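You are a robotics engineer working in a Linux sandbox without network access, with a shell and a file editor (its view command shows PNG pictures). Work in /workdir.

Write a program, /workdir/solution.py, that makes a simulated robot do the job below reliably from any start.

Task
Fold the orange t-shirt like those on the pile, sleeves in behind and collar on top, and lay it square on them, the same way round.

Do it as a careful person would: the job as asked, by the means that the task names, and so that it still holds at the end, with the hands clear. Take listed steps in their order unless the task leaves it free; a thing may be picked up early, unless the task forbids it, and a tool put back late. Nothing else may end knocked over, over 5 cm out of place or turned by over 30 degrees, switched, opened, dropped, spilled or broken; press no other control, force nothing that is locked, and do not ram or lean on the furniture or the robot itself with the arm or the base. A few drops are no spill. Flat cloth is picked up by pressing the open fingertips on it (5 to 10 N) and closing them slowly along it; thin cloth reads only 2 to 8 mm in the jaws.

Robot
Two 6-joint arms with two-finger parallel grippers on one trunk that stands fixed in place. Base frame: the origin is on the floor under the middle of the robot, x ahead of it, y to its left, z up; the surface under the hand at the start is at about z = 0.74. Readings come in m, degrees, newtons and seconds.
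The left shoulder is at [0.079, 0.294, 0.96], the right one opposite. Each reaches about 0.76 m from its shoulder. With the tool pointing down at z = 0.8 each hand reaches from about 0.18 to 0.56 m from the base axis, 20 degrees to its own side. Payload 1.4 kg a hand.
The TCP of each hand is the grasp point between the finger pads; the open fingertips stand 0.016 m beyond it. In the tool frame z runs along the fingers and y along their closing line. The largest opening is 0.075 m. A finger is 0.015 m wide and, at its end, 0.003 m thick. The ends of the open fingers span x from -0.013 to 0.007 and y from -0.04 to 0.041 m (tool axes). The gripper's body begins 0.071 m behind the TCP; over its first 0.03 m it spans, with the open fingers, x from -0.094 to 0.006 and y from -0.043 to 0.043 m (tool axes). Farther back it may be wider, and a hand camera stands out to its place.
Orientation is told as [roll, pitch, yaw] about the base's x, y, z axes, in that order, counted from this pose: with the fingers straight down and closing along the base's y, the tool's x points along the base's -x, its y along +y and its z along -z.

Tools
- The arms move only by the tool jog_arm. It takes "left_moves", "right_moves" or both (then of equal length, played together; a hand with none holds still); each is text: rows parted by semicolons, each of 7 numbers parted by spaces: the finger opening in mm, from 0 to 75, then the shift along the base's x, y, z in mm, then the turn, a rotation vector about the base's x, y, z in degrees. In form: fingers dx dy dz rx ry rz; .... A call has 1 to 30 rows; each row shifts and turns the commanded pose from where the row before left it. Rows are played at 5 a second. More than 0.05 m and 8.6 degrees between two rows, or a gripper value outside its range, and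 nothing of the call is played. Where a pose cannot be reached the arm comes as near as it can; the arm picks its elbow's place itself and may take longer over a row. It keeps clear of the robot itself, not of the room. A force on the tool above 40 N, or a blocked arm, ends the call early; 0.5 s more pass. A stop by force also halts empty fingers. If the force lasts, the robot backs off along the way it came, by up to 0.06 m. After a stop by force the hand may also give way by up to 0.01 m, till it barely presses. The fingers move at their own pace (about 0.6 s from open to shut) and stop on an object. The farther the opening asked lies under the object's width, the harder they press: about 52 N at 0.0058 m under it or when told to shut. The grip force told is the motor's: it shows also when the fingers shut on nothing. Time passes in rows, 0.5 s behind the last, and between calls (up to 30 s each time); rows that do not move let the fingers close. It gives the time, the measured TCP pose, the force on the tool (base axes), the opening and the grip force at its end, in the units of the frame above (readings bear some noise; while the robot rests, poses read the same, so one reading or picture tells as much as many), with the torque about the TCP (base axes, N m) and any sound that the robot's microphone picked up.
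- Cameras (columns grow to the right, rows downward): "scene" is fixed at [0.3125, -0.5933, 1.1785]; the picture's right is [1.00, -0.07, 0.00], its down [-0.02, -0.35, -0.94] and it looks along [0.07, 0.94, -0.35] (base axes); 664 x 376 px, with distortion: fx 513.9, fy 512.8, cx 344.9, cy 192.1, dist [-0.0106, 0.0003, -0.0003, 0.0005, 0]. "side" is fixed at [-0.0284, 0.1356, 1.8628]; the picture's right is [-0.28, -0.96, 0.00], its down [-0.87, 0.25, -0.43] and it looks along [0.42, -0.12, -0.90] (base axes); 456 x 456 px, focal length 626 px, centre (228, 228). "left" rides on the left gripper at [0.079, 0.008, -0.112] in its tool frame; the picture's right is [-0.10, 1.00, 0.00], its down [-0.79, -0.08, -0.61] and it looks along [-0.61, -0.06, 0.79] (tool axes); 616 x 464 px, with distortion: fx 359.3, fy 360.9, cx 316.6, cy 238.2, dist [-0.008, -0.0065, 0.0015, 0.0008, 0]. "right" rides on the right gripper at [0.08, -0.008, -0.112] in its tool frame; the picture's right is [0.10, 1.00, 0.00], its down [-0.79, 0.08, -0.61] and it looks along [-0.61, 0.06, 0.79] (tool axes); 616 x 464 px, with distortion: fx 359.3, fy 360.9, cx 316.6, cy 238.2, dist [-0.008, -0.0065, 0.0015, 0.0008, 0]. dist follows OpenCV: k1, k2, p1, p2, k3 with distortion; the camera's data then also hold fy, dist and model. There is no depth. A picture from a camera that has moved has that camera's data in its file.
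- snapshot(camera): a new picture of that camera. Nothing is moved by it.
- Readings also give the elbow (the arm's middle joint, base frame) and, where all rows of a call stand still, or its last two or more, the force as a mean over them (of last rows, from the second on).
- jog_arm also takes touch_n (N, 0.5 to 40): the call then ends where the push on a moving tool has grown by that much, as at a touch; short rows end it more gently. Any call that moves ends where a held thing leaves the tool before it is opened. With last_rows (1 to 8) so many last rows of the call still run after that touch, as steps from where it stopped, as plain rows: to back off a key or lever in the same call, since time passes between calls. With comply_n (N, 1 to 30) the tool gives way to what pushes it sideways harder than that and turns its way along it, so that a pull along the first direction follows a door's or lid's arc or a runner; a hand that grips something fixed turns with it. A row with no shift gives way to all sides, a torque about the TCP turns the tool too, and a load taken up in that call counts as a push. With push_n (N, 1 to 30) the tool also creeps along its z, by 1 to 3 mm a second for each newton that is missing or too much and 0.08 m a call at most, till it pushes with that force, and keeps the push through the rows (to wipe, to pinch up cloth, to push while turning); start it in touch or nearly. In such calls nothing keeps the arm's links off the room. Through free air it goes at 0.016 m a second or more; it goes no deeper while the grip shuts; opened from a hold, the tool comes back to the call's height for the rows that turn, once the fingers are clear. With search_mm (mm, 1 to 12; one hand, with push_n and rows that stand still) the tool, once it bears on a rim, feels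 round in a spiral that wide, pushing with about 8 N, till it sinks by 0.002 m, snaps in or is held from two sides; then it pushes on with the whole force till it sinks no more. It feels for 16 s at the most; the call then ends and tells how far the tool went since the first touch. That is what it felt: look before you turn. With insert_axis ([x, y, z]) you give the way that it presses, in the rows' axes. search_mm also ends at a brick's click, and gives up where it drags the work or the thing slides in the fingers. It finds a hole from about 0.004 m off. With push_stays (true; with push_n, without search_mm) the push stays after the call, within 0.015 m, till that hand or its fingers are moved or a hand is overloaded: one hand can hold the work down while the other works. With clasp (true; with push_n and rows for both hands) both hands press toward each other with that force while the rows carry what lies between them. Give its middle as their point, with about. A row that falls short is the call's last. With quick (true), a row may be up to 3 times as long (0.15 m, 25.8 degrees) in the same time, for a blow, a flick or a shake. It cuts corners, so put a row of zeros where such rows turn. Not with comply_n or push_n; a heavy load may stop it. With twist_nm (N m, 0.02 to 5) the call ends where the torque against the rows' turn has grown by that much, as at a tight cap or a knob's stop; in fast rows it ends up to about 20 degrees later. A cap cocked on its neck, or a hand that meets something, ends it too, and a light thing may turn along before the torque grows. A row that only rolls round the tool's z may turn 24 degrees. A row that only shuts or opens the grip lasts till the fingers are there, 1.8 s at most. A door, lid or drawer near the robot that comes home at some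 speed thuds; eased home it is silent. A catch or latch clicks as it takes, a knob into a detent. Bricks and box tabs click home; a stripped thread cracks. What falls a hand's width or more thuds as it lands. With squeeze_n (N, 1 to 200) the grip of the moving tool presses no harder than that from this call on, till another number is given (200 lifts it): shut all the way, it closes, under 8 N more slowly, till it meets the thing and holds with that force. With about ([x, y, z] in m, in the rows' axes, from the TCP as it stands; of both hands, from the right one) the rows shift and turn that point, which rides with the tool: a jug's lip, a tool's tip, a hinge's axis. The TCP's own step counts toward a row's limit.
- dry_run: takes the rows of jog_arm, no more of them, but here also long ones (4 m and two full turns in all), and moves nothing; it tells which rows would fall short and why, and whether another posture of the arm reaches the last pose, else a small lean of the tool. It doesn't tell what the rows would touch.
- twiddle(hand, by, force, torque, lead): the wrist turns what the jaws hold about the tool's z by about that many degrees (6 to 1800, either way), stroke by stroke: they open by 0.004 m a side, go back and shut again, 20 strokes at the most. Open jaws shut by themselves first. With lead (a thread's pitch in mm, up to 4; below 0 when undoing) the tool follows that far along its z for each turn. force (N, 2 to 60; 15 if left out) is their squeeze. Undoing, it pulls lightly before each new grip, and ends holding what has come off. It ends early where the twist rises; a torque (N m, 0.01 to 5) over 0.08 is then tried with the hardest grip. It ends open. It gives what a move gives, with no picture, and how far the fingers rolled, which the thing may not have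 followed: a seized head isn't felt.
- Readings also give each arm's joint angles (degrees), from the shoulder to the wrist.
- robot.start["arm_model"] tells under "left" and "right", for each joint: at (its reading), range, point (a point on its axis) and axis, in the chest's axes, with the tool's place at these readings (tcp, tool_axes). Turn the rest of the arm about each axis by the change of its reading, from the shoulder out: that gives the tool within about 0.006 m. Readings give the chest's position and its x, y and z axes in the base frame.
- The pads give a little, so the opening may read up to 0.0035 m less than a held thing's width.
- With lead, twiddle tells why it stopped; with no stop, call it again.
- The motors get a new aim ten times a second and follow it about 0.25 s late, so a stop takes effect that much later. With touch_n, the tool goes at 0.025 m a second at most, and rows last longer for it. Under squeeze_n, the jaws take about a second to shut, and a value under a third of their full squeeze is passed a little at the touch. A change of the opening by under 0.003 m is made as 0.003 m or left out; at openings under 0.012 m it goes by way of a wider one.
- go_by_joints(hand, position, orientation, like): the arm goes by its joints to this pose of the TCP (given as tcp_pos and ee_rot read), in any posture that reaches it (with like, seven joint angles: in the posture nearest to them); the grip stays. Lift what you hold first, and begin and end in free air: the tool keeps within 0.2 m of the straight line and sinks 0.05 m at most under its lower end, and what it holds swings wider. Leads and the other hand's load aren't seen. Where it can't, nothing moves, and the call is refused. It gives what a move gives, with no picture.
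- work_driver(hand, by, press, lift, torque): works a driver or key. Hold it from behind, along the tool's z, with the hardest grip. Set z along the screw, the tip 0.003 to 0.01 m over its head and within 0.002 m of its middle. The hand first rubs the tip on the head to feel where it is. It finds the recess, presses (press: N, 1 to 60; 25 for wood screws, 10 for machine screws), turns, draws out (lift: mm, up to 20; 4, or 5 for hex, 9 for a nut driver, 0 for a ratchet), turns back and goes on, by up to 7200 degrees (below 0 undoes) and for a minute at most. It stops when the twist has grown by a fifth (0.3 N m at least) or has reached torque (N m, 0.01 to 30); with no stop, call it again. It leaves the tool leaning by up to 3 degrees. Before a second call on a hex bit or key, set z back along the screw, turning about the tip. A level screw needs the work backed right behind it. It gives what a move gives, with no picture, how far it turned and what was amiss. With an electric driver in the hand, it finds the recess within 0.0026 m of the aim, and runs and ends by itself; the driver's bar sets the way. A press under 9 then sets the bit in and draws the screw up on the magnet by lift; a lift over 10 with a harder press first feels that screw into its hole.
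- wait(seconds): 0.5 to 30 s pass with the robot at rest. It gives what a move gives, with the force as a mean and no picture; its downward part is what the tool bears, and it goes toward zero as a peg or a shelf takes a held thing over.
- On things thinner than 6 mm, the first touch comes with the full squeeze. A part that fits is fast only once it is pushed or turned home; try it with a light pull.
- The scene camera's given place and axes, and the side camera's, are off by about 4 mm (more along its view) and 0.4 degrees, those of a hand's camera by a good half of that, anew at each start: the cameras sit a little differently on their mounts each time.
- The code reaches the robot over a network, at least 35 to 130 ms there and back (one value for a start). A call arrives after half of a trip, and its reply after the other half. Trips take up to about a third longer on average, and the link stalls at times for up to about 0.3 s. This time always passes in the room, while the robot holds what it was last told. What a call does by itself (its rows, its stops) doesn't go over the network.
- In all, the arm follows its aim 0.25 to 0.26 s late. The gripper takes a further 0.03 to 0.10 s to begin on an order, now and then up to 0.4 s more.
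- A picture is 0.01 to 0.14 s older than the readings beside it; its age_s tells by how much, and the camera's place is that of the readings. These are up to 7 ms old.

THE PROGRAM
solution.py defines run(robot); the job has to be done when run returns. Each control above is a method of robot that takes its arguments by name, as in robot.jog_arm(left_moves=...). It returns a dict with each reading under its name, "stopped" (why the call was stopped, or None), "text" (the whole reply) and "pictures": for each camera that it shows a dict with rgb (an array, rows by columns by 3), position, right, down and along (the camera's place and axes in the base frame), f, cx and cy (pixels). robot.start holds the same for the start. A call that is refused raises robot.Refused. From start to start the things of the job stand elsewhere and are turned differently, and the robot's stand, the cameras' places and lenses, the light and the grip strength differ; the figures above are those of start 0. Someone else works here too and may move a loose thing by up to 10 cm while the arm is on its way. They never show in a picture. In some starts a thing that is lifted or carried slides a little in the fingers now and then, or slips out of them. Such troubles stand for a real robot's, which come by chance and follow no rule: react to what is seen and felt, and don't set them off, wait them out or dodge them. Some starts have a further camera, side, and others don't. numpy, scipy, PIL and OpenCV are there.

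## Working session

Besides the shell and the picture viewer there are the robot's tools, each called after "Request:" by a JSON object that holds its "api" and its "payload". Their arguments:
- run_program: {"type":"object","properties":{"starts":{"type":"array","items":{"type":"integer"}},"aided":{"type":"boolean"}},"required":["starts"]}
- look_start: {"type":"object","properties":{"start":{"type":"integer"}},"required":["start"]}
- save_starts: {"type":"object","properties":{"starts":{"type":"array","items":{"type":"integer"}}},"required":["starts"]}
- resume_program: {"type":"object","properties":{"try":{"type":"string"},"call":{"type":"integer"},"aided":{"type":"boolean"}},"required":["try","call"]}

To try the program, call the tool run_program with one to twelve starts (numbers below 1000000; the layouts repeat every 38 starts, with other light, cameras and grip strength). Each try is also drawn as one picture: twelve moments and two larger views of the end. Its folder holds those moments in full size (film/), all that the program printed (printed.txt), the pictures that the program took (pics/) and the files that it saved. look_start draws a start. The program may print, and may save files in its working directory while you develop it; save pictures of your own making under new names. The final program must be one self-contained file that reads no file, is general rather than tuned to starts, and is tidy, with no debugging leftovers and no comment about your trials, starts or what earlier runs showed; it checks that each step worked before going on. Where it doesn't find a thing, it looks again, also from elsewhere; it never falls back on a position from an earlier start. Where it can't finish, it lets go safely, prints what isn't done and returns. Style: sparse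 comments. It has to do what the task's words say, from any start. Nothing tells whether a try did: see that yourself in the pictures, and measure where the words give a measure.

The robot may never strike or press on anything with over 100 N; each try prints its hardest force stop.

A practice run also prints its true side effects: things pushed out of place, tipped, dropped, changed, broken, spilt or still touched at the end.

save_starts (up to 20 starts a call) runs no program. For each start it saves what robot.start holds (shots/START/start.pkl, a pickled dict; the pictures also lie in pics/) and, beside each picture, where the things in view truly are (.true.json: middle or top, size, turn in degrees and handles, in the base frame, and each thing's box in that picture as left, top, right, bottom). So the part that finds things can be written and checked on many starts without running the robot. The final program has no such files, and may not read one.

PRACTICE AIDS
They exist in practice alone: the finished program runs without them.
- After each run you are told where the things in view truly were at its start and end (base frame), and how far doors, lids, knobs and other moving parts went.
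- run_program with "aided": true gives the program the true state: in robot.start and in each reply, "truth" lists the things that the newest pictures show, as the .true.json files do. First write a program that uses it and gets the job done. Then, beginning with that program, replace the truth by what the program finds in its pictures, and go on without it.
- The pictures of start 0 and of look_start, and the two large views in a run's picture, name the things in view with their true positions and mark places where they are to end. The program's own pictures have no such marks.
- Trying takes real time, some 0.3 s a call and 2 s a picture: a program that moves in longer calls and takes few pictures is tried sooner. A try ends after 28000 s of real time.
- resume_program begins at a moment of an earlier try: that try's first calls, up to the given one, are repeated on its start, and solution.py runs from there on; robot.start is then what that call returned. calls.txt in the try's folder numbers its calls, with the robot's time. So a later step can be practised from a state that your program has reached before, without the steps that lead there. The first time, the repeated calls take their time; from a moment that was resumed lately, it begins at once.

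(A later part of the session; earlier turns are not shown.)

```bash
cd /workdir; cat base.py
```

```text
import numpy as np, time, pickle
from scipy.spatial.transform import Rotation as Rot
R0=np.diag([-1.,1,-1])
def eul(r): return Rot.from_euler('xyz',r,degrees=True).as_matrix()@R0
def ori(yaw=0,tilt=0,az=0):
    a=np.radians(az)
    return Rot.from_rotvec(np.radians(tilt)*np.array([np.sin(a),-np.cos(a),0])).as_matrix()@Rot.from_euler('z',yaw,degrees=True).as_matrix()@R0
def log(*a):
    with open('log.txt','a') as f: print(*a,file=f)
class B:
    def __init__(s,robot):
        s.r=robot; s.last=robot.start; s.log=[]
        s.p={h:s.pos(h) for h in('left','right')}; s.R={h:s.rot(h) for h in('left','right')}
        s.g={h:(75. if s.last[h+'_width']>0.06 else 0. if s.last[h+'_width']<0.02 else s.last[h+'_width']*1000) for h in('left','right')}
    def pos(s,h): return np.array(s.last[h+'_tcp_pos'])
    def rot(s,h): return eul(s.last[h+'_ee_rot'])
    def sync(s,h): s.p[h]=s.pos(h); s.R[h]=s.rot(h)
    def show(s,tag,hs):
        l=s.last
        for h in hs:
            log(f"{tag} t={l['time_s']} {h} cmd {s.p[h].round(4)} got {l[h+'_tcp_pos']} rot {l[h+'_ee_rot']} F {l[h+'_contact_force']} w {l[h+'_width']} gf {l[h+'_gripper_force']} {l['stopped'] or ''}")
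    def play(s,paths,tag='',**kw):
        n=max(len(v) for v in paths.values())
        paths={h:[(s.p[h],s.R[h],s.g[h])]+v+[v[-1]]*(n-len(v)) for h,v in paths.items()}; fine={h:[] for h in paths}
        for i in range(n):
            W={h:Rot.from_matrix(v[i+1][1]@v[i][1].T).as_rotvec() for h,v in paths.items()}
            m=int(np.ceil(max(max(np.linalg.norm(v[i+1][0]-v[i][0])/0.049,np.degrees(np.linalg.norm(W[h]))/8.5,1e-6) for h,v in paths.items())))
            for h,v in paths.items():
                fine[h]+=[(v[i][0]+(v[i+1][0]-v[i][0])*j/m,Rot.from_rotvec(W[h]*j/m).as_matrix()@v[i][1],v[i+1][2]) for j in range(1,m+1)]
        paths=fine; n=len(fine[h])
        for a in range(0,n,30):
            args={}
            for h,path in paths.items():
                rows=[]
                for i in range(a,min(n,a+30)):
                    p,R,g=path[min(i,len(path)-1)]
                    d=(p-s.p[h])*1000; w=Rot.from_matrix(R@s.R[h].T).as_rotvec(degrees=True)
                    rows.append(' '.join(f'{x:.3f}' for x in [g,*d,*w])); s.p[h]=np.array(p);s.R[h]=R;s.g[h]=g
                args[h+'_moves']='; '.join(rows)
            s.last=s.r.jog_arm(**args,**kw)
            s.show(tag,paths)
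            bad=[k+str(v) for k,v in s.last.items() if 'out of reach' in k]
            if bad or s.last['stopped']:
                log('STOP',bad,s.last['stopped'])
                for h in paths: s.sync(h)
                break
        return s.last
    def go(s,tag='',step=0.03,n=None,hold=0,kw={},**T):
        tg={}
        m=1
        for h,t in T.items():
            p=s.p[h] if t[0] is None else np.array(t[0],float); R=s.R[h] if len(t)<2 or t[1] is None else t[1]; g=s.g[h] if len(t)<3 else t[2]
            w=Rot.from_matrix(R@s.R[h].T).as_rotvec()
            m=max(m,np.linalg.norm(p-s.p[h])/step,np.degrees(np.linalg.norm(w))/8); tg[h]=(p,w,g)
        n=n or int(np.ceil(m))
        paths={h:[(s.p[h]+(p-s.p[h])*u,Rot.from_rotvec(w*u).as_matrix()@s.R[h],s.g[h]+(g-s.g[h])*u) for u in list(np.arange(1,n+1)/n)+[1]*hold] for h,(p,w,g) in tg.items()}
        return s.play(paths,tag,**kw)
    def snap(s,*cams):
        for c in cams:
            r=s.r.snapshot(camera=c); s.log.append(r)
        return r
Z=0.74
def shirt(r):
    return [t for t in r['truth'] if 'own_corners' in t][0]
def frame(t):
    c=np.array(t['own_corners']); o=(c[0]+c[1])/2; u=np.array(t['neck'])-o; u[2]=0;u/=np.linalg.norm(u); o[2]=Z
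    return o,u,np.array([-u[1],u[0],0])
UP=np.array([0,0,1.])
TIP=np.array([-0.003,0,0.016])
def tcp(tip,R): return np.array(tip)-R@TIP
def tip(b,h): return b.pos(h)+b.rot(h)@TIP
def tilted(yaw,pitch=0,roll=0):
    return Rot.from_euler('xyz',[roll,-pitch,yaw],degrees=True).as_matrix()@R0
def truth(b,cam='side'):
    r=b.snap(cam)
    for t in r['truth']:
        if 'size' not in t or 'own_corners' in t: log('  TRUTH',t)
    return r
def unit(v): v=np.asarray(v,float); return v/np.linalg.norm(v)
class Reach:
    def __init__(s,m,chest):
        pt=np.array(m['point'])+chest; ax=np.array(m['axis']); R=np.array(m['tool_axes']).T
        w=pt[6]+ax[6]*((pt[5]-pt[6])@ax[6])
        s.base=pt[0][:2]; s.sh=np.array([np.linalg.norm(pt[1][:2]-s.base),pt[1][2]])
        s.l=[np.linalg.norm(pt[3]-pt[1]),np.linalg.norm(pt[4]-pt[3]),np.linalg.norm(w-pt[4])]
        p=np.array(m['tcp'])+chest; s.off=R.T@(w-p)
        at=np.array(m['at'])[[1,3,4]]; s.zero=at-s.raw(p,R)[0][:3]
        s.rng=np.array(m['range'])[[1,3,4,5,6]]; s.rng[3]-=90
    def raw(s,p,R):
        w=p+R@s.off; rad=unit(np.r_[w[:2]-s.base,0]); n=np.cross([0,0,1.],rad); z=R[:,2]
        d=unit(z-n*(z@n)); e=w-s.l[2]*d
        x=np.array([(e[:2]-s.base)@rad[:2],e[2]])-s.sh; D=np.linalg.norm(x); a,b=s.l[:2]
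        c=np.arccos(np.clip((a*a+D*D-b*b)/(2*a*D),-1,1)); el=np.arccos(np.clip((D*D-a*a-b*b)/(2*a*b),-1,1))
        q2=np.arctan2(x[0],x[1])-c; q4=np.arctan2(d@rad,d[2])%(2*np.pi)-q2-el
        a5=np.cross(d,n); y0=np.cross(a5,z); y0*=np.sign(y0@n)
        q6=np.arctan2(np.cross(y0,R[:,1])@z,y0@R[:,1])
        return np.degrees([q2,el,q4,np.arcsin(z@n),q6]),a+b-D
    def joints(s,p,R):
        q,spare=s.raw(np.asarray(p,float),R); q[:3]+=s.zero; return q,spare
    def slack(s,p,R):
        q,spare=s.joints(p,R)
        return min((q-s.rng[:,0]).min(),(s.rng[:,1]-q).min(),(spare-0.012)*1000)
def turn(axis,deg): return Rot.from_rotvec(unit(axis)*np.radians(deg)).as_matrix()
def reachers(robot):
    return {h:Reach(robot.start.get('arm_model',MODEL)[h],np.array(robot.start['chest position'])) for h in('left','right')}
def lean(k,t,R,axis=None,need=5):
    if axis is None:
        r=np.r_[t[:2]-k.base,0]; axis=np.cross(r,UP)
    for a in range(0,70):
        Q=turn(axis,a)@R
        if k.slack(tcp(t,Q),Q)>need: return Q
    log('UNREACHABLE',t); return R
def run(robot):
    try: main(robot)
    except Exception as e:
        import traceback; log(traceback.format_exc()); print('ERR',repr(e)[:200])

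def hand(yaw,roll=0,pitch=0): return turn(UP,yaw)@turn([1,0,0],roll)@turn([0,-1,0],pitch)@R0
def fit(k,p,yaw,roll=0,pitch=0,need=5):
    best=None
    for a in list(np.arange(pitch,40,2.)):
        R=hand(yaw,roll,a)
        if k.slack(tcp(p,R),R)>need: return R
    for r in np.arange(0,60,2.):
        R=turn(np.cross(np.r_[p[:2]-k.base,0],UP),r)@hand(yaw,roll*max(0,1-r/20),40-r*0.8)
        if k.slack(tcp(p,R),R)>need: return R
    log('UNREACHABLE',p); return R
def bow(s): return (1.03-np.hypot(2*s-1,0.25))/0.78
def sink(k,p,force=7): return float(np.clip(0.02*force*np.sum((p[:2]-k.base)**2),0.006,0.022))
def heading(u): return np.degrees(np.arctan2(u[1],u[0]))
import cv2
def project(c,P):
    R=np.array([c['right'],c['down'],c['along']]); q=(P-np.array(c['position']))@R.T
    x=q[...,0]/q[...,2]; y=q[...,1]/q[...,2]
    if 'dist' in c:
        k1,k2,p1,p2,k3=c['dist']; r2=x*x+y*y; k=1+k1*r2+k2*r2*r2+k3*r2**3
        x,y=x*k+2*p1*x*y+p2*(r2+2*x*x),y*k+p1*(r2+2*y*y)+2*p2*x*y
    return np.stack([c['f']*x+c['cx'],c.get('fy',c['f'])*y+c['cy']],-1)
def orange(rgb):
    f=cv2.GaussianBlur(rgb,(0,0),0.8).astype(float); r,g,b=f[...,0],f[...,1],f[...,2]
    return ((r-b)/(r+10)>0.4)&(r>70)&(r>g*1.2)
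def blob(c,near,z=0.748):
    X,Y=np.meshgrid(np.arange(0.1,0.85,0.002),np.arange(-0.8,0.6,0.002),indexing='ij')
    px=project(c,np.stack([X,Y,X*0+z],-1)).astype(np.float32)
    m=cv2.remap(orange(c['rgb']).astype(np.uint8),px[...,0],px[...,1],cv2.INTER_NEAREST)
    n,lab,st,ce=cv2.connectedComponentsWithStats(m); best=None
    for i in range(1,n):
        if st[i,4]<1000: continue
        P=np.c_[X[lab==i],Y[lab==i]]; d=np.linalg.norm(P.mean(0)-near[:2])
        if best is None or d<best[0]: best=(d,P)
    return best[1]
def strip(b):
    P=blob(truth(b)['pictures']['side'],np.array([0.45,0.05]))
    m=P.mean(0); u=np.linalg.svd(P-m,full_matrices=False)[2][0]; u*=np.sign(u[0]); a=(P-m)@u
    v=np.array([-u[1],u[0]]); w=(P-m)@v; a0=np.percentile(a[abs(w)<0.03],0.3)
    log('strip',m,heading(u),'len',a.max()-a0,'widths',[round(np.ptp(w[abs(a-a0-t)<0.003]),3) for t in(0.02,0.1,0.22,0.3,0.39)])
    return np.r_[m+u*a0,Z],np.r_[u,0],np.r_[v,0]
MODEL={'left': {'at': [12.52, 8.57, 0.0, 101.93, 69.18, 90.13, 12.17], 'range': [[-148.0, 173.0], [-88.0, 118.0], [0.0, 0.0], [2.0, 175.0], [-88.0, 88.0], [2.0, 178.0], [-118.0, 118.0]], 'point': [[0.06, 0.3, -0.0409], [0.0795, 0.2956, 0.0], [0.0795, 0.2956, 0.0], [0.1179, 0.2871, 0.2611], [0.3625, 0.2328, 0.2315], [0.4015, 0.2242, 0.1577], [0.3631, 0.2328, 0.1222]], 'axis': [[0.0, 0.0, -1.0], [0.2167, 0.9762, 0.0], [0.0, 0.0, 0.0], [0.2167, 0.9762, 0.0], [0.2167, 0.9762, 0.0], [0.9762, -0.2167, 0.0057], [-0.006, -0.0009, 1.0]], 'slides': [False, False, False, False, False, False, False], 'tcp': [0.3199, 0.2332, -0.0091], 'tool_axes': [[-1.0, 0.0061, -0.006], [0.006, 1.0, 0.001], [0.006, 0.0009, -1.0]]}, 'right': {'at': [44.29, 16.99, 0.0, 81.56, 81.03, 89.97, 43.67], 'range': [[-148.0, 173.0], [-88.0, 118.0], [0.0, 0.0], [2.0, 175.0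], [-88.0, 88.0], [2.0, 178.0], [-118.0, 118.0]], 'point': [[0.06, -0.3, -0.0409], [0.0743, -0.286, 0.0], [0.0743, -0.286, 0.0], [0.1295, -0.2321, 0.2525], [0.3093, -0.0567, 0.2754], [0.338, -0.0288, 0.2017], [0.3099, -0.0562, 0.1661]], 'axis': [[0.0, 0.0, 1.0], [-0.6983, 0.7158, 0.0], [0.0, 0.0, 0.0], [-0.6983, 0.7158, 0.0], [-0.6983, 0.7158, 0.0], [-0.7157, -0.6983, -0.0074], [0.0048, 0.0056, -1.0]], 'slides': [False, False, False, False, False, False, False], 'tcp': [0.2665, -0.0559, 0.0349], 'tool_axes': [[-0.9999, -0.0109, -0.0049], [-0.0109, 0.9999, 0.0055], [0.0048, 0.0056, -1.0]]}}
```

```bash
cd /workdir; cat lib1.py
```

```text
HAND={-1:'right',1:'left'}
def pinch(b,h,k,e,out,R,depth=0.022,gap=0.006,tip_in=5,force=7,snap=False,zc=0.0,least=0.0012):
    for attempt in range(3):
        span=depth+gap; c=e+out*(gap-span/2); c[2]=Z+zc; aim=c.copy(); press=sink(k,c,force)
        Q=turn(np.cross(UP,out),tip_in+(0,-4,3)[attempt])@R
        Q=lean(k,c-out*span/2-UP*press,Q,axis=out*np.sign(np.cross(c-np.r_[k.base,0],UP)@out),need=5)
        y=Q[:,1]; w=span/np.hypot(*y[:2]); dz=abs(y[2])*w/2
        b.go('above',hold=2,step=0.04,**{h:(tcp(c+UP*(0.015+dz),Q),Q,w*1000)})
        d=aim-tip(b,h); d[2]=0; c=c+d*0.7
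        b.go('down',step=0.005,hold=1,**{h:(tcp(c-UP*(press-dz),Q),)})
        if snap: b.snap(h)
        inner=tip(b,h)-out*span/2
        gs=list(np.arange(w*1000-4,11,-4))+[0,0,0,0]
        b.play({h:[(tcp(c-out*0.5*span*(1-g/1000/w)-UP*(press-dz*g/1000/w),Q),Q,g) for g in gs]},'close')
        inner[2]=Z
        if b.last[h+'_width']>least: break
        log('MISS'); b.go('open',n=1,**{h:(b.p[h]+UP*(press+0.01),None,w*1000)}); depth+=0.003
    return inner,Q
def drag(b,K,o,u,o1,yaw1,U=0.17,Vv=0.115,force=5):
    yaw0=heading(u)
    def at(s,sg,z):
        a=yaw0+(yaw1-yaw0)*s; m0=o+U*u; m1=o1+U*turn(UP,yaw1)[:,0]
        p=m0+(m1-m0)*s+turn(UP,a)[:,1]*sg*Vv; k=K[HAND[sg]]
        return p+UP*(z if z>0 else -sink(k,p,force))
    R={}
    for sg in(-1,1):
        k=K[HAND[sg]]; far=max([at(0,sg,0),at(1,sg,0)],key=lambda p:np.linalg.norm(p[:2]-k.base)); R[sg]=lean(k,far,ori((yaw0+yaw1)/2),need=10)
    def T(s,z):
        out={}
        for sg in(-1,1):
            Q=turn(UP,(yaw1-yaw0)*(s-0.5))@R[sg]; out[HAND[sg]]=(tcp(at(s,sg,z),Q),Q,0)
        return out
    b.go('over',step=0.045,**T(0,0.06)); b.go('over',hold=1,step=0.03,**T(0,0.018))
    b.go('press',step=0.005,**T(0,0))
    n=int(max(np.linalg.norm(at(1,sg,0)-at(0,sg,0)) for sg in(-1,1))/0.012)+1
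    b.play({h:[T(s,0)[h] for s in list(np.arange(1,n+1)/n)+[1]] for h in('left','right')},'slide')
    b.go('lift',step=0.02,**T(1,0.06))
def park(b,*sgs):
    b.go('park',step=0.045,**{HAND[sg]:([0.3,sg*0.37,0.92],ori(0)) for sg in sgs})
def hem(b,K,o,u,v,sg,hu=0.018,hroll=22,hend=0.04,hap=0.8,hd=0.022,**_):
    yaw=heading(u); h=HAND[sg]; k=K[h]
    p0,R=pinch(b,h,k,o+hu*u+sg*v*0.1665,sg*v,hand(yaw,0,-8),hd)
    p1=o+hu*u+sg*v*hend; d=np.linalg.norm(p1-p0)/2
    n=12; path=[(tcp(p0,R),R,0)]
    for s in np.arange(1,n+1)/n:
        p=p0+(p1-p0)*s+UP*(hap*d*bow(s)+0.018*s)
        Rs=fit(k,p,yaw,sg*(hroll*s-5*(1-s)),-8,3); path.append((tcp(p,Rs),Rs,0))
    b.play({h:path+[path[-1]]},'arc')
    b.go('open',n=1,**{h:(None,None,24)})
    p=p-sg*v*0.025+UP*0.003; Rs=fit(k,p,yaw,sg*hroll,-8,3)
    b.go('off',step=0.012,**{h:(tcp(p,Rs),Rs)})
    p=p+UP*0.05; Rs=fit(k,p,yaw,sg*hroll*0.5,0,3)
    b.go('up',**{h:(tcp(p,Rs),Rs)})
    b.go('park',step=0.045,**{h:([0.36,sg*0.25,0.86],ori(0))})
    truth(b)
def sleeve(b,K,o,u,v,sg,apex=0.75,roll=15,extra=-0.02,zend=0.02,du=0.0,sd=0.022,vf=0.092,wo=24,zs=0.008,**_):
    yaw=heading(u); h=HAND[sg]; k=K[h]
    out=sg*v; e0=o+0.336*u+sg*v*0.259
    shift=np.array(shirt(b.last)['own_corners'][3 if sg<0 else 2])-(o+0.3463*u+sg*0.2524*v); shift[2]=0
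    log('shift',shift)
    p0,R=pinch(b,h,k,e0+shift,out,hand(yaw),sd)
    q0=e0-out*sd
    d=(q0-o)@v*sg-vf
    p1=q0-sg*v*(2*d+extra)+u*du
    n=20; path=[(tcp(p0,R),R,0)]
    for s in np.arange(1,n+1)/n:
        p=p0+(p1-p0)*s+UP*(apex*d*bow(s)+zend*s)
        Rs=fit(k,p,yaw,sg*(roll*s-5*(1-s)))
        path.append((tcp(p,Rs),Rs,0))
    b.play({h:path+[path[-1]]},'arc')
    b.snap(h)
    path=[]
    for dv,z,g in[(0.004,zend,8),(0.008,zend,16),(0.012,zend,wo),(0.018,zs+0.004,wo),(0.028,zs,wo),(0.04,zs,wo),(0.045,zs+0.015,wo),(0.04,0.045,wo),(0.025,0.08,wo)]:
        p=p1-out*dv+UP*z; Rs=fit(k,p,yaw,sg*roll*max(0,1-dv/0.04)); path.append((tcp(p,Rs),Rs,g))
    b.play({h:path[:6]},'off'); b.play({h:path[6:]},'up')
    park(b,sg)
    truth(b)
def sides(b,K,V,yc=0.0):
    o,u,v=frame(shirt(b.r.start))
    drag(b,K,o,u,np.array([V.get('hx',0.225),yc,Z]),0)
    park(b,-1,1); o,u,v=frame(shirt(truth(b)))
    for sg in(-1,1):
        hem(b,K,o,u,v,sg,**V)
        sleeve(b,K,o,u,v,sg,**V)
        if sg<0:
            t=shirt(b.last); c=np.array(t['own_corners'][1]); c[2]=Z
            u=unit(np.r_[(np.array(t['neck'])-c)[:2],0]); u=turn(UP,np.degrees(np.arctan2(0.1665,0.435)))@u; v=np.cross(UP,u); o=c-v*0.1665
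def pinch2(b,K,T,depth=0.022,gap=0.006,tip_in=5,force=7,least=0.0012,zc=0.0):
    span=depth+gap; C={};Q={};W={};D={};P={}
    for h,(e,out,R) in T.items():
        C[h]=e+out*(gap-span/2); C[h][2]=Z+zc; P[h]=sink(K[h],C[h],force)
        Q[h]=turn(np.cross(UP,out),tip_in)@R
        y=Q[h][:,1]; W[h]=span/np.hypot(*y[:2]); D[h]=abs(y[2])*W[h]/2+abs(Q[h][2,0])*0.007
    b.go('over',step=0.045,**{h:(tcp(C[h]+UP*(0.05+D[h]),Q[h]),Q[h],W[h]*1000) for h in T})
    b.go('above',hold=2,step=0.02,**{h:(tcp(C[h]+UP*(0.018+D[h]),Q[h]),Q[h],W[h]*1000) for h in T})
    for h in T: d=C[h]-tip(b,h); d[2]=0; C[h]=C[h]+d*0.9
    b.go('down',step=0.005,hold=1,**{h:(tcp(C[h]-UP*(P[h]-D[h]),Q[h]),) for h in T})
    inner={h:tip(b,h)-T[h][1]*span/2 for h in T}
    fs=list(np.arange(1,0.35,-0.13)[1:])+[0,0,0,0]
    b.play({h:[(tcp(C[h]-T[h][1]*0.5*span*(1-f)-UP*(P[h]-D[h]),Q[h]),Q[h],W[h]*1000*f) for f in fs] for h in T},'close')
    for h in T: inner[h][2]=Z
    return inner,Q
def half2(b,K,o,u,v,apex=0.75,uend=0.41,hv=0.065,hd=0.024,th=28,zend=0.03,zs=0.02,sweep=0.04,watch=False,**_):
    yaw=heading(u)
    def pose(sg,p,pitch=0):
        for a in np.arange(pitch,60,1.5):
            R=turn(v,-a)@turn(u,-sg*th)@ori(yaw-sg*90)
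            if K[HAND[sg]].slack(tcp(p,R),R)>5: break
        return R
    p0,Q=pinch2(b,K,{HAND[sg]:(o+sg*hv*v,-u,turn(u,-sg*th)@ori(yaw-sg*90)) for sg in(-1,1)},hd)
    def at(sg,a,z,g):
        p=o+u*a+v*sg*hv+UP*z; R=pose(sg,p); return tcp(p,R),R,g
    d=(uend-hd)/2; n=26
    path=[(hd+2*d*s,apex*d*bow(s)+zend*s,0) for s in np.arange(1,n+1)/n]
    b.play({HAND[sg]:[at(sg,*x) for x in path[:13]] for sg in(-1,1)},'arc'); b.snap('scene')
    b.play({HAND[sg]:[at(sg,*x) for x in path[13:]+path[-1:]] for sg in(-1,1)},'arc'); b.snap('scene')
    path=[(uend+0.004,zend,8),(uend+0.008,zend,16),(uend+0.012,zend,24),(uend+0.02,zs+0.003,24),(uend+sweep*0.75,zs,24),(uend+sweep,zs,24),(uend+sweep,zs+0.02,24),(uend+0.02,0.08,24),(uend-0.03,0.11,24)]
    b.play({HAND[sg]:[at(sg,*x) for x in path] for sg in(-1,1)},'off')
    b.go('apart',step=0.045,**{HAND[sg]:(o+0.22*u+sg*0.2*v+UP*0.16,ori(-sg*45)) for sg in(-1,1)})
    park(b,-1,1); truth(b); b.snap('scene')
def packet(b):
    P=blob(truth(b)['pictures']['side'],np.array([0.55,0.05]))
    (cx,cy),(w,h),a=cv2.minAreaRect(P.astype(np.float32)); a=(a+45)%90-45
    u=turn(UP,a)[:,0]; v=np.cross(UP,u); A=P@u[:2]; Bv=P@v[:2]
    o=u*np.percentile(A,0.7)+v*(np.percentile(Bv,1)+np.percentile(Bv,99))/2; o[2]=Z
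    log('packet',o,a,np.ptp(A),np.ptp(Bv)); return o,u,v,np.ptp(A)
def pile(b):
    t=max([t for t in b.last['truth'] if 'size' in t],key=lambda t:t['centre'][2]); log(t)
    return np.array(t['centre']),t['yaw']+90
def carry(b,K,o,u,v,L,pc,pyaw,pd=0.032,ptip=20,tilt=55,over=0.02,**_):
    h='right'; k=K[h]; yaw=heading(u)
    p0,R=pinch(b,h,k,o,-u,ori(yaw+90),pd,gap=0.008,tip_in=ptip,snap=True,least=0.002)
    b.snap(h)
    top=np.array([0.37,-0.1,Z+0.25]); path=[]
    for s in np.arange(1,15)/14:
        p=p0+(top-p0)*[s*s,s*s,np.sin(s*np.pi/2)]; Q=lean(k,p,turn(v,-ptip*(1-s))@ori(yaw+90)); path.append((tcp(p,Q),Q,0))
    b.play({h:path},'lift'); b.snap('scene')
    path=[]
    for s in np.arange(1,25)/24:
        Q=lean(k,top,ori(yaw+90+(pyaw-yaw-180)*s)); path.append((tcp(top,Q),Q,0))
    b.play({h:path},'spin'); b.snap('scene')
    U=turn(UP,pyaw)[:,0]; Vv=np.cross(UP,U); zt=pc[2]+0.0105; hang=L-pd+0.005
    near=pc-U*L/2; near[2]=zt
    def at(a,z,t,g=0):
        p=near+U*a+UP*z; Q=lean(k,p,turn(Vv,-t)@ori(pyaw-90)); return tcp(p,Q),Q,g
    a0=L+over-0.02
    b.go('across',step=0.025,**{h:at(a0,hang+0.03,35)}); b.snap('scene')
    path=[]; n=20
    for s in np.arange(0,n+1)/n:
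        path.append(at(pd+(a0-pd)*(1-s)**1.0,0.014+(hang-0.014)*np.cos(s*np.pi/2)**1.2*(1-0.25*np.sin(s*np.pi)),35+(tilt-35)*s))
    b.play({h:path[:8]},'lay'); b.snap('scene')
    b.play({h:path[8:]+path[-1:]},'lay'); b.snap('scene',h)
    b.play({h:[at(pd,0.014,tilt,10),at(pd-0.003,0.016,tilt,18),at(pd-0.01,0.017,tilt,24),at(pd-0.02,0.017,tilt,26),at(pd-0.035,0.017,tilt,26),at(pd-0.05,0.02,tilt,26),at(pd-0.06,0.05,tilt-8,26),at(pd-0.06,0.09,tilt-16,26)]},'off')
    b.snap(h)
    b.go('away',step=0.045,**{h:([0.3,-0.1,0.98],ori(-30))}); truth(b); b.snap('scene')
def haul(b,K,o,u,v,L,pc,pyaw,pd=0.032,ptip=20,lift=0.04,W=0.2,gu=0.5,roll=20,**_):
    h='right'; k=K[h]; yaw=heading(u)
    e=o+u*L*gu-v*W/2
    p0,R=pinch(b,h,k,e,-v,ori(yaw),pd,gap=0.008,tip_in=ptip,snap=True,least=0.002)
    b.snap(h)
    U=turn(UP,pyaw)[:,0]; Vv=np.cross(UP,U); zt=pc[2]+0.0105
    def pose(p,yw,r,g=0):
        Q=lean(k,p,hand(yw,r)); return tcp(p,Q),Q,g
    c=pc+U*L*(gu-0.5); c[2]=zt
    p1=c+Vv*0.13+UP*lift; path=[]; n=int(np.linalg.norm(p1-p0)/0.012)
    for s in np.arange(1,n+1)/n:
        p=p0+(p1-p0)*[s,s,np.sin(s*np.pi/2)]; path.append(pose(p,yaw+(pyaw-yaw)*s,ptip+(45-ptip)*s))
    b.play({h:path},'lift'); b.snap('scene',h)
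    def at(a,z,r,g=0): return pose(c+Vv*a+UP*z,pyaw,r,g)
    end=-W/2+pd-0.01
    path=[at(0.13+(end-0.13)*s,lift+(0.012-lift)*max(0,(s-0.3)/0.7),45+(roll-45)*s) for s in np.arange(1,19)/18]
    b.play({h:path[:9]},'haul'); b.snap('scene',h)
    b.play({h:path[9:]+path[-1:]},'haul'); b.snap('scene',h)
    b.play({h:[at(end,0.012,roll,10),at(end-0.004,0.014,roll,18),at(end-0.01,0.015,roll,24),at(end-0.02,0.015,roll,26),at(end-0.035,0.015,roll*0.7,26),at(end-0.05,0.02,roll*0.4,26),at(end-0.05,0.05,0,26),at(end-0.04,0.09,0,26)]},'off')
    b.go('away',step=0.045,**{h:([0.3,-0.5,0.98],ori(0))}); truth(b); b.snap('scene')
def slerp(A,Bm,s): return Rot.from_rotvec(Rot.from_matrix(Bm@A.T).as_rotvec()*s).as_matrix()@A
def shoulders(b,o,u,v):
    P=blob(b.last['pictures']['side'],np.array([0.45,0.05]),0.745)-o[:2]; A=P@u[:2]; Bv=P@v[:2]; out={}
    for sg in(-1,1):
        i=np.argmax(A*0.6+sg*Bv*0.8); out[sg]=o+A[i]*u+Bv[i]*v; log('shoulder',A[i],Bv[i])
    return out
def half3(b,K,o,u,v,apex=0.75,uend=0.035,hd=0.024,th=25,zend=0.025,ang=55,tilt=30,**_):
    yaw=heading(u); S=shoulders(b,o,u,v); T={}
    for sg in(-1,1):
        out=turn(UP,sg*ang)@u; k=K[HAND[sg]]; c=S[sg]-out*hd-UP*0.02
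        R=ori(yaw-sg*(90-ang)); R5=turn(np.cross(UP,out),5)@R
        ax=out*np.sign(np.cross(c-np.r_[k.base,0],UP)@out); Q=lean(k,c,R5,axis=ax,need=6)
        T[HAND[sg]]=(S[sg],out,turn(np.cross(UP,out),-5)@Q)
    p0,Q=pinch2(b,K,T,hd); b.snap('scene')
    n=26; paths={}
    for sg in(-1,1):
        h=HAND[sg]; k=K[h]; a=p0[h]; e=a+u*(uend-(a-o)@u); d=np.linalg.norm(e-a)/2
        R1=turn(v,-tilt)@turn(u,-sg*th)@ori(yaw-sg*70); path=[]
        for s in np.arange(1,n+1)/n:
            p=a+(e-a)*s+UP*(apex*d*bow(s)+zend*s); R=lean(k,p,slerp(Q[h],R1,s)); path.append((tcp(p,R),R,0))
        path.append(path[-1])
        for du,z,g in[(0.002,zend,10),(0.006,zend,18),(0.012,zend,24),(0.025,zend,24),(0.035,zend+0.01,24),(0.035,0.07,24),(0.0,0.11,24)]:
            p=e-u*du+UP*z; path.append((tcp(p,R1),R1,g))
        paths[h]=path
    for a,c in((0,13),(13,20),(20,27),(27,40)):
        b.play({h:p[a:c] for h,p in paths.items()},'arc'); b.snap('scene')
    b.go('apart',step=0.045,**{HAND[sg]:(o+0.1*u+sg*0.2*v+UP*0.16,ori(-sg*45)) for sg in(-1,1)})
    park(b,-1,1); truth(b); b.snap('scene')
def half4(b,K,o,u,v,apex=0.75,uend=0.05,hd=0.022,th=20,zend=0.028,ang=62,tilt=5,yend=115,zs=0.022,**_):
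    yaw=heading(u); S=shoulders(b,o,u,v); p0={}; Q={}
    b.go('over',step=0.045,**{HAND[sg]:(o+0.3*u+sg*0.17*v+UP*0.11,turn(v,-15)@ori(yaw-sg*(90-ang)),30) for sg in(-1,1)})
    for sg in(-1,1):
        out=turn(UP,sg*ang)@u; h=HAND[sg]
        p0[h],Q[h]=pinch(b,h,K[h],S[sg]-u*0.008,out,ori(yaw-sg*(90-ang)),hd,snap=True)
        b.go('ease',n=1,**{h:(tcp(p0[h],Q[h]),)})
    n=26; paths={}
    for sg in(-1,1):
        h=HAND[sg]; k=K[h]; a=p0[h]; e=a+u*(uend-(a-o)@u); d=np.linalg.norm(e-a)/2
        R1=turn(v,-tilt)@turn(u,-sg*th)@ori(yaw-sg*yend); path=[]
        for s in np.arange(1,n+1)/n:
            p=a+(e-a)*s+UP*(apex*d*bow(s)+zend*s); R=lean(k,p,slerp(Q[h],R1,s)); path.append((tcp(p,R),R,0))
        path.append(path[-1]); w=-turn(UP,sg*(90-yend))@u
        for du,z,g in[(0.003,zend,10),(0.007,zend,18),(0.012,zend,24),(0.02,zs,24),(0.032,zs,24),(0.04,zs+0.01,24),(0.04,0.07,24),(0.02,0.11,24)]:
            p=e+w*du+UP*z; path.append((tcp(p,R1),R1,g))
        paths[h]=path
    for a,c in((0,13),(13,20),(20,27),(27,40)):
        b.play({h:p[a:c] for h,p in paths.items()},'arc'); b.snap('scene')
    b.go('apart',step=0.045,**{HAND[sg]:(o+0.1*u+sg*0.22*v+UP*0.16,ori(-sg*55)) for sg in(-1,1)})
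    park(b,-1,1); truth(b); b.snap('scene')
def shove(b,h,k,p0,p1,yaw0,yaw1,force=6,w=75,top=0.025,step=0.012,dstep=5):
    def pose(p,yaw,z):
        q=p.copy(); q[2]=Z+(z if z>0 else -sink(k,p,force)); R=lean(k,np.r_[p[:2],Z-0.01],ori(yaw),need=4); return tcp(q,R),R,w
    b.go('over',step=0.045,**{h:pose(p0,yaw0,0.08)}); b.go('over',hold=1,**{h:pose(p0,yaw0,top+0.01)})
    b.go('press',step=0.005,**{h:pose(p0,yaw0,0)})
    n=int(max(np.linalg.norm(p1-p0)/step,abs(yaw1-yaw0)/dstep))+1
    b.play({h:[pose(p0+(p1-p0)*s,yaw0+(yaw1-yaw0)*s,0) for s in list(np.arange(1,n+1)/n)+[1]]},'slide')
    b.go('lift',step=0.02,**{h:pose(p1,yaw1,0.08)})
def cells(c,centre,half,res,z):
    g=np.arange(-half,half,res); X,Y=np.meshgrid(centre[0]+g,centre[1]+g,indexing='ij'); P=np.stack([X,Y,X*0+z],-1)
    px=project(c,P).astype(np.float32); m=cv2.remap(orange(c['rgb']).astype(np.uint8),px[...,0],px[...,1],cv2.INTER_NEAREST)
    m[(P-c['position'])@c['along']<0.02]=0
    return P,cv2.morphologyEx(m,cv2.MORPH_OPEN,np.ones((3,3)))>0
def corner(c,guess,out,z=Z+0.003,r=0.045):
    P,m=cells(c,guess,r,0.001,z); P=P[m]; P=P[np.linalg.norm((P-guess)[:,:2],axis=1)<r]
    if len(P)<50: return None
    a=P@out; q=P[a>a.max()-0.003].mean(0); q+=out*(a.max()-q@out); q[2]=Z; return q
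def settle(b,T,tol=0.002):
    for i in range(4):
        E={h:np.r_[(p-tip(b,h))[:2],0] for h,p in T.items()}
        if max(np.linalg.norm(e) for e in E.values())<tol: break
        b.go('settle',n=1,**{h:(b.p[h]+e,) for h,e in E.items()})
def nip(b,h,k,e,out,R,depth=0.024,gap=0.006,tip_in=5,force=7,least=0.0012,along=0.0,top=0.012):
    side=np.cross(UP,out)
    for attempt in range(3):
        span=depth+gap; c=e+out*(gap-span/2); press=sink(k,c,force)
        Q=turn(side,tip_in+(0,-4,3)[attempt])@R
        Q=lean(k,c-out*span/2-UP*press,Q,axis=out*np.sign(np.cross(c-np.r_[k.base,0],UP)@out),need=5)
        y=Q[:,1]; w=span/np.hypot(*y[:2]); dz=abs(y[2])*w/2
        b.go('hover',hold=1,step=0.04,**{h:(tcp(c+UP*0.05,Q),Q,w*1000)})
        q=corner(b.snap(h)['pictures'][h],e,out); log('corner',e,q); e=q
        c=e+out*(gap-span/2)+side*along
        b.go('above',hold=1,step=0.02,**{h:(tcp(c+UP*(top+dz),Q),)})
        settle(b,{h:c}); off=b.p[h]-tcp(c,Q); off[2]=0; c=c+off
        b.go('down',step=0.005,hold=1,**{h:(tcp(c-UP*(press-dz),Q),)})
        b.snap(h)
        inner=tip(b,h)-out*span/2
        gs=list(np.arange(w*1000-4,11,-4))+[0,0,0,0]
        b.play({h:[(tcp(c-out*0.5*span*(1-g/1000/w)-UP*(press-dz*g/1000/w),Q),Q,g) for g in gs]},'close')
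        inner[2]=Z
        if b.last[h+'_width']>least: break
        log('MISS'); b.go('open',n=2,**{h:(b.p[h]+UP*(press+0.01),None,w*1000)}); depth+=0.003
    return inner,Q
def half5(b,K,o,u,v,apex=0.75,uend=0.05,hd=0.026,th=20,zend=0.028,ang=58,tilt=5,yend=90,zs=0.022,**_):
    yaw=heading(u); S=shoulders(b,o,u,v); p0={}; Q={}
    b.go('over',step=0.045,**{HAND[sg]:(o+0.3*u+sg*0.17*v+UP*0.11,turn(v,-15)@ori(yaw-sg*(90-ang)),30) for sg in(-1,1)})
    for sg in(-1,1):
        out=turn(UP,sg*ang)@u; h=HAND[sg]
        p0[h],Q[h]=nip(b,h,K[h],S[sg],out,ori(yaw-sg*(90-ang)),hd)
        b.go('ease',n=1,**{h:(tcp(p0[h],Q[h]),)})
    n=26; paths={}
    for sg in(-1,1):
        h=HAND[sg]; k=K[h]; a=p0[h]; e=a+u*(uend-(a-o)@u); d=np.linalg.norm(e-a)/2
        R1=turn(v,-tilt)@turn(u,-sg*th)@ori(yaw-sg*yend); path=[]
        for s in np.arange(1,n+1)/n:
            p=a+(e-a)*s+UP*(apex*d*bow(s)+zend*s); R=lean(k,p,slerp(Q[h],R1,s)); path.append((tcp(p,R),R,0))
        path.append(path[-1]); w=-turn(UP,sg*(90-yend))@u
        for du,z,g in[(0.003,zend,10),(0.007,zend,18),(0.012,zend,24),(0.02,zs,24),(0.032,zs,24),(0.04,zs+0.01,24),(0.04,0.07,24),(0.02,0.11,24)]:
            p=e+w*du+UP*z; path.append((tcp(p,R1),R1,g))
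        paths[h]=path
    for a,c in((0,13),(13,20),(20,27),(27,40)):
        b.play({h:p[a:c] for h,p in paths.items()},'arc'); b.snap('scene' if c!=20 else 'left')
    b.go('apart',step=0.045,**{HAND[sg]:(o+0.1*u+sg*0.22*v+UP*0.16,ori(-sg*55)) for sg in(-1,1)})
    park(b,-1,1); truth(b); b.snap('scene')
def E(a): return turn(UP,a)[:,0]
def wrap(a,m=360): return (a+m/2)%m-m/2
def rectfit(b,near,yaw):
    P=blob(truth(b)['pictures']['side'],near,0.755)
    (cx,cy),(w,h),a=cv2.minAreaRect(P.astype(np.float32)); a=yaw+wrap(a-yaw,90)
    log('rect',cx,cy,a,np.ptp(P@E(a)[:2]),np.ptp(P@E(a+90)[:2])); return np.array([cx,cy,Z]),a
DIAG=-140.4
def course(pc,pyaw,d=0.18,rho=0.25,ell=0.08,depth=0.028,start=-75):
    f=pyaw+DIAG; A=np.r_[pc[:2],Z]+E(f)*(0.1485-depth-d); out=[(A,f)]; ds=0.01
    for i in range(90):
        if i*ds>=ell: f=min(f+np.degrees(ds/rho),pyaw+start)
        A=A-E(f)*ds; out.append((A,f))
    return out
def tow(b,K,pc,pyaw,C,c,yaw,d=0.18,depth=0.028,ptip=15,lift=0.022,roll=35,zend=0.014,over=0.0,rend=20,**_):
    h='right'; k=K[h]; f=yaw+DIAG; zt=pc[2]+0.0105
    p0,Q=nip(b,h,k,c+E(f)*0.135,E(f),ori(f+90),depth,gap=0.008,tip_in=ptip,least=0.002,top=0.03)
    def pose(p,f,r,g=0):
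        R=lean(k,p,turn(E(f+90),r)@ori(f+90)); return tcp(p,R),R,g
    H=[A+E(f)*d for A,f in C[::-1]]; off=p0-H[0]; log('off',off); path=[]; n=len(H)
    for i,(p,(A,f)) in enumerate(zip(H,C[::-1])):
        s=min(1,(i+1)/6); left=min(1,(n-1-i)/8)
        p=p+off*max(0,1-i/15)+E(f)*over*(1-left); p[2]=Z+(zt+zend+(lift-zend)*left-Z)*np.sin(s*np.pi/2)
        path.append(pose(p,f,rend+(ptip+(roll-ptip)*s-rend)*left))
    for a in range(0,n,10):
        b.play({h:path[a:a+10]},'tow'); b.snap('scene',h)
    b.play({h:[pose(p+E(f)*a+UP*z,f,r,g) for a,z,r,g in[(0,0,rend,0),(0,0,rend,12),(0.004,0.002,rend,22),(0.012,0.003,rend,26),(0.022,0.004,rend,26),(0.035,0.006,rend*0.7,26),(0.05,0.02,rend*0.4,26),(0.05,0.05,0,26),(0.03,0.09,0,26)]]},'off')
    p=np.r_[pc[:2],Z+0.2]-E(pyaw)*0.03; R=lean(k,p,ori(pyaw))
    b.go('look',step=0.045,**{h:(tcp(p,R),R,75)}); b.snap(h)
    b.go('away',step=0.045,**{h:([0.3,-0.2,0.98],ori(0))}); truth(b); b.snap('scene')
def fetch(b,K,pc,pyaw,d=0.18,rho=0.25,ell=0.08,start=-75,**_):
    c,yaw=rectfit(b,np.array([0.34,0,Z]),180); h='right'; k=K[h]
    C=course(pc,pyaw,d,rho,ell,start=start)
    for n,(A,f) in enumerate(C):
        m=A+E(f)*(d+0.028-0.1485)
        if n>30 and np.linalg.norm(m-np.r_[pc[:2],Z])>0.33 and np.linalg.norm(m[:2]-k.base)<0.5: break
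        if n>45: break
    log('start',n,m,f); want=f-DIAG
    b.go('open',n=2,right=(None,None,75))
    spin=wrap(want-yaw+90)-90
    shove(b,h,k,c,m,20-spin*0.55,20+spin*0.55); park(b,-1)
    return C[:n+1],m,want
```

```bash
cd /workdir; cat solution.py | tail -50; cat mk.sh; cat top.py; cat sheets.py; cat last.py; cat t3.py; ls runs | tail -30; for f in old/e17.py old/e18.py old/e19.py; do echo "## $f"; cat $f; done
```

```text
    def pose(p,f,r,g=0):
        R=lean(k,p,turn(E(f+90),r)@ori(f+90)); return tcp(p,R),R,g
    H=[A+E(f)*d for A,f in C[::-1]]; off=p0-H[0]; log('off',off); path=[]; n=len(H)
    for i,(p,(A,f)) in enumerate(zip(H,C[::-1])):
        s=min(1,(i+1)/6); left=min(1,(n-1-i)/8)
        p=p+off*max(0,1-i/15)+E(f)*over*(1-left); p[2]=Z+(zt+zend+(lift-zend)*left-Z)*np.sin(s*np.pi/2)
        path.append(pose(p,f,rend+(ptip+(roll-ptip)*s-rend)*left))
    for a in range(0,n,10):
        b.play({h:path[a:a+10]},'tow'); b.snap('scene',h)
    b.play({h:[pose(p+E(f)*a+UP*z,f,r,g) for a,z,r,g in[(0,0,rend,0),(0,0,rend,12),(0.004,0.002,rend,22),(0.012,0.003,rend,26),(0.022,0.004,rend,26),(0.035,0.006,rend*0.7,26),(0.05,0.02,rend*0.4,26),(0.05,0.05,0,26),(0.03,0.09,0,26)]]},'off')
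    p=np.r_[pc[:2],Z+0.2]-E(pyaw)*0.03; R=lean(k,p,ori(pyaw))
    b.go('look',step=0.045,**{h:(tcp(p,R),R,75)}); b.snap(h)
    b.go('away',step=0.045,**{h:([0.3,-0.2,0.98],ori(0))}); truth(b); b.snap('scene')
def fetch(b,K,pc,pyaw,d=0.18,rho=0.25,ell=0.08,start=-75,**_):
    c,yaw=rectfit(b,np.array([0.34,0,Z]),180); h='right'; k=K[h]
    C=course(pc,pyaw,d,rho,ell,start=start)
    for n,(A,f) in enumerate(C):
        m=A+E(f)*(d+0.028-0.1485)
        if n>30 and np.linalg.norm(m-np.r_[pc[:2],Z])>0.33 and np.linalg.norm(m[:2]-k.base)<0.5: break
        if n>45: break
    log('start',n,m,f); want=f-DIAG
    b.go('open',n=2,right=(None,None,75))
    spin=wrap(want-yaw+90)-90
    shove(b,h,k,c,m,20-spin*0.55,20+spin*0.55); park(b,-1)
    return C[:n+1],m,want
V=dict()
def main(robot):
    b=B(robot); K=reachers(robot); o,u,v=frame(shirt(robot.start)); yaw=heading(u); D=[]
    th={}
    def snap(tag,*hs):
        for h in hs:
            r=b.r.snapshot(camera=h); D.append((tag,h,r))
    def P(h,p,R,g=75):
        R=lean(K[h],np.array(p,float),R); return tcp(p,R),R,g
    def both(tag,f,**kw):
        b.go(tag,step=0.045,hold=1,**{HAND[sg]:P(HAND[sg],*f(sg)) for sg in(-1,1)}); snap(tag,'right','left')
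    both('fwd',lambda sg:([0.25,o[1]+sg*0.12,0.96],ori(0)))
    both('sideways',lambda sg:(o+0.2*u+sg*0.22*v+UP*0.19,ori(yaw-sg*80)))
    both('hem',lambda sg:(o+0.018*u+sg*0.158*v+UP*0.05,hand(yaw,-sg*5,-8),28))
    both('drag',lambda sg:(o+0.17*u+sg*0.115*v+UP*0.07,ori(yaw),0))
    both('sleeve',lambda sg:(o+0.336*u+sg*0.25*v+UP*0.05,hand(yaw,-sg*5),28))
    both('collar',lambda sg:(o+0.38*u+sg*0.1*v+UP*0.09,ori(yaw-sg*25),28))
    park(b,1)
    b.go('pile',step=0.045,hold=1,right=P('right',[0.32,-0.43,0.97],ori(-15))); snap('pile0','right')
    pc,pyaw=pile(D[-1][2] and type('x',(),dict(last=D[-1][2])))
    p=np.r_[pc[:2],0.95]-E(pyaw)*0.07
    b.go('pile',step=0.045,hold=1,right=P('right',p,ori(pyaw))); snap('pile1','right')
    f=pyaw+DIAG; p=np.r_[pc[:2],0.83]+E(f)*0.12
    b.go('pile',step=0.045,hold=1,right=P('right',p,turn(E(f+90),20)@ori(f+90),28)); snap('pile2','right')
    pickle.dump((robot.start,D),open('views.pkl','wb'))
mk () 
{ 
    ( cat base.py lib1.py;
    echo "V=dict($2)";
    cat $1 ) > solution.py
}
import sys,glob,os,json,cv2,numpy as np
from vis0 import proj
def rect(f,x=(0.75,0.15),y=(0.3,-0.3),res=0.0012,z=0.75,grid=True):
    c=json.load(open(f[:-4]+'.json')); im=cv2.imread(f)
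    X,Y=np.meshgrid(np.arange(x[0],x[1],-res),np.arange(y[0],y[1],-res),indexing='ij')
    px=proj(c,np.stack([X,Y,X*0+z],-1)).astype(np.float32); o=cv2.remap(im,px[...,0],px[...,1],cv2.INTER_CUBIC)
    if grid:
        for a in np.arange(-1,1,0.05):
            for bb in np.arange(-1,1,0.05): cv2.circle(o,(int((y[0]-bb)/res),int((x[0]-a)/res)),1,(255,80,0) if abs(bb)>1e-6 else (0,200,0),-1)
    cv2.putText(o,f.split('/')[1][4:]+' '+os.path.basename(f)[:-4],(4,14),0,0.45,(0,120,0),1); return o
def runs(a): return sorted(glob.glob('runs/*'),key=lambda d:(d[5:8],int(d.split('start')[1].split('_')[0])))[-int(a):] if len(a)<3 else sum([sorted(glob.glob(f'runs/{x}*'),key=lambda d:int(d.split('start')[1].split('_')[0])) for x in a.split(',')],[])
if __name__=='__main__':
    if os.path.exists('tmp/s.png'): os.remove('tmp/s.png')
    a=sys.argv[1:]; kw=eval('dict('+(a[3] if len(a)>3 else '')+')'); ims=[]
    for d in runs(a[0]):
        f=[x for x in sorted(glob.glob(d+'/pics/*side.png')) if not os.path.basename(x).startswith('000')]
        ims+=[rect(x,**kw) for x in eval('f'+a[2])]
    cols=int(a[1])
    while len(ims)%cols: ims.append(ims[0]*0)
    cv2.imwrite('tmp/s.png',np.vstack([np.hstack(ims[i:i+cols]) for i in range(0,len(ims),cols)]))
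import sys,glob,os
from sheet import sheet
a=sys.argv[1:]
ds=sorted(glob.glob('runs/*'))[-int(a[0]):] if len(a[0])<3 else [glob.glob(f'runs/{x}*')[0] for x in a[0].split(',')]
fs=[]
for d in ds:
    f=sorted(glob.glob(d+'/pics/*.png')); f=[x for x in f if not os.path.basename(x).startswith('000')]
    if len(a)>3: f=eval('f'+a[3]) if a[3][0]=='[' else [x for x in f if eval(a[3],{'n':int(os.path.basename(x)[:3]),'c':os.path.basename(x)[4:-4]})]
    print(d,len(f)); fs+=f
if os.path.exists('tmp/s.png'): os.remove('tmp/s.png')
sheet(fs,'tmp/s.png',int(a[1]),int(a[2]))
import sys,glob,cv2,numpy as np,os
from top import rect
n=int(sys.argv[1]); rows=[]
kw=eval('dict('+(sys.argv[2] if len(sys.argv)>2 else 'x=(0.72,0.38),y=(0.24,-0.1),res=0.001,z=0.76')+')')
for d in sorted(glob.glob('runs/*'))[-n:]:
    ims=[rect(sorted(glob.glob(d+'/pics/*side.png'))[-1],**kw)]; H=ims[0].shape[0]
    for f in [f for f in sorted(glob.glob(d+'/pics/*scene.png')) if '000_' not in f][-3:]:
        c=cv2.imread(f)[40:,230:]; ims.append(cv2.resize(c,(int(c.shape[1]*H/c.shape[0]),H)))
    rows.append(np.hstack(ims))
W=max(r.shape[1] for r in rows); cv2.imwrite('tmp/s.png',np.vstack([np.pad(r,((0,0),(0,W-r.shape[1]),(0,0))) for r in rows]))
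from vis0 import *
for s in range(38):
    d,sh,p=load(s); o,u,v=frame(sh)
    if not p:
        for k in (s+38,):
            print(s,'no pile seen',o[:2].round(3)); continue
        continue
    c=np.array(p[0]['centre'][:2]); a=np.radians([x for k,x in p[0].items() if k in('yaw','turn','turn_deg')][0]+90)
    U=np.array([np.cos(a),np.sin(a)]);V=np.array([-U[1],U[0]])
    n=c-U*0.1145+V*0.0945; f=c+U*0.1145+V*0.0945
    print(s,o[:2].round(3),round(np.degrees(np.arctan2(u[1],u[0]))),'ysl',round(o[1]+0.336*u[1],3),'pile',c.round(3),round(np.degrees(a)),'left edge',n.round(2),f.round(2))
017_start12
018_start0
018_start1
018_start33
018_start37
018_start6
018_start8
019_start1
020_start1
021_start1
022_start1
023_start1
024_start33
025_start1
026_start33
027_start1
028_start1
029_start33
030_start0
030_start1
030_start14
030_start17
030_start20
030_start27
030_start3
030_start33
030_start35
030_start37
030_start6
030_start8
## old/e17.py
def shove2(b,h,k,p0,p1,yaw0,yaw1,zt,force=3,w=75,step=0.008,dstep=4):
    def pose(p,yaw,z):
        q=p.copy(); q[2]=zt+z; R=lean(k,q,ori(yaw),need=4); return tcp(q,R),R,w
    b.go('over',step=0.045,**{h:pose(p0,yaw0,0.08)}); b.go('over',hold=1,**{h:pose(p0,yaw0,0.03)})
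    d=-sink(k,p0,7)+0.002
    b.go('press',step=0.005,**{h:pose(p0,yaw0,d)})
    n=int(max(np.linalg.norm(p1-p0)/step,abs(yaw1-yaw0)/dstep))+1
    b.play({h:[pose(p0+(p1-p0)*s,yaw0+(yaw1-yaw0)*s,d) for s in list(np.arange(1,n+1)/n)+[1]]},'slide')
    b.go('lift',step=0.02,**{h:pose(p1,yaw1,0.08)})
def piles(b): log([(t["centre"],t.get("yaw"),t.get("corners")) for t in b.last["truth"]+b.r.snapshot(camera="scene")["truth"] ][-3:])
def main(robot):
    b=B(robot); K=reachers(robot); truth(b)
    c=np.array(shirt(b.last)['centre']); h='right'
    b.go('open',n=2,right=(None,None,75))
    shove2(b,h,K[h],c,c,0,30,0.782); b.go('away',step=0.045,right=([0.3,-0.5,0.98],ori(0))); b.snap("side"); piles(b)
    shove2(b,h,K[h],c,c+[0,0.03,0],0,0,0.782); b.go('away',step=0.045,right=([0.3,-0.5,0.98],ori(0))); b.snap("side"); piles(b)
## old/e18.py
def main(robot):
    b=B(robot); K=reachers(robot); b.snap('scene'); pc,pyaw=np.array([0.432,-0.594,0.771]),14
    C,m,want=fetch(b,K,pc,pyaw,**V)
    c,yaw=rectfit(b,m,want)
    tow(b,K,pc,pyaw,C,c,yaw,**V)
## old/e19.py
def main(robot):
    b=B(robot); K=reachers(robot); o,u,v=frame(shirt(robot.start)); yaw=heading(u); D=[]
    th={}
    def snap(tag,*hs):
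        for h in hs:
            r=b.r.snapshot(camera=h); D.append((tag,h,r))
    def P(h,p,R,g=75):
        R=lean(K[h],np.array(p,float),R); return tcp(p,R),R,g
    def both(tag,f,**kw):
        b.go(tag,step=0.045,hold=1,**{HAND[sg]:P(HAND[sg],*f(sg)) for sg in(-1,1)}); snap(tag,'right','left')
    both('fwd',lambda sg:([0.25,o[1]+sg*0.12,0.96],ori(0)))
    both('sideways',lambda sg:(o+0.2*u+sg*0.22*v+UP*0.19,ori(yaw-sg*80)))
    both('hem',lambda sg:(o+0.018*u+sg*0.158*v+UP*0.05,hand(yaw,-sg*5,-8),28))
    both('drag',lambda sg:(o+0.17*u+sg*0.115*v+UP*0.07,ori(yaw),0))
    both('sleeve',lambda sg:(o+0.336*u+sg*0.25*v+UP*0.05,hand(yaw,-sg*5),28))
    both('collar',lambda sg:(o+0.38*u+sg*0.1*v+UP*0.09,ori(yaw-sg*25),28))
    park(b,1)
    b.go('pile',step=0.045,hold=1,right=P('right',[0.32,-0.43,0.97],ori(-15))); snap('pile0','right')
    pc,pyaw=pile(D[-1][2] and type('x',(),dict(last=D[-1][2])))
    p=np.r_[pc[:2],0.95]-E(pyaw)*0.07
    b.go('pile',step=0.045,hold=1,right=P('right',p,ori(pyaw))); snap('pile1','right')
    f=pyaw+DIAG; p=np.r_[pc[:2],0.83]+E(f)*0.12
    b.go('pile',step=0.045,hold=1,right=P('right',p,turn(E(f+90),20)@ori(f+90),28)); snap('pile2','right')
    pickle.dump((robot.start,D),open('views.pkl','wb'))
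```

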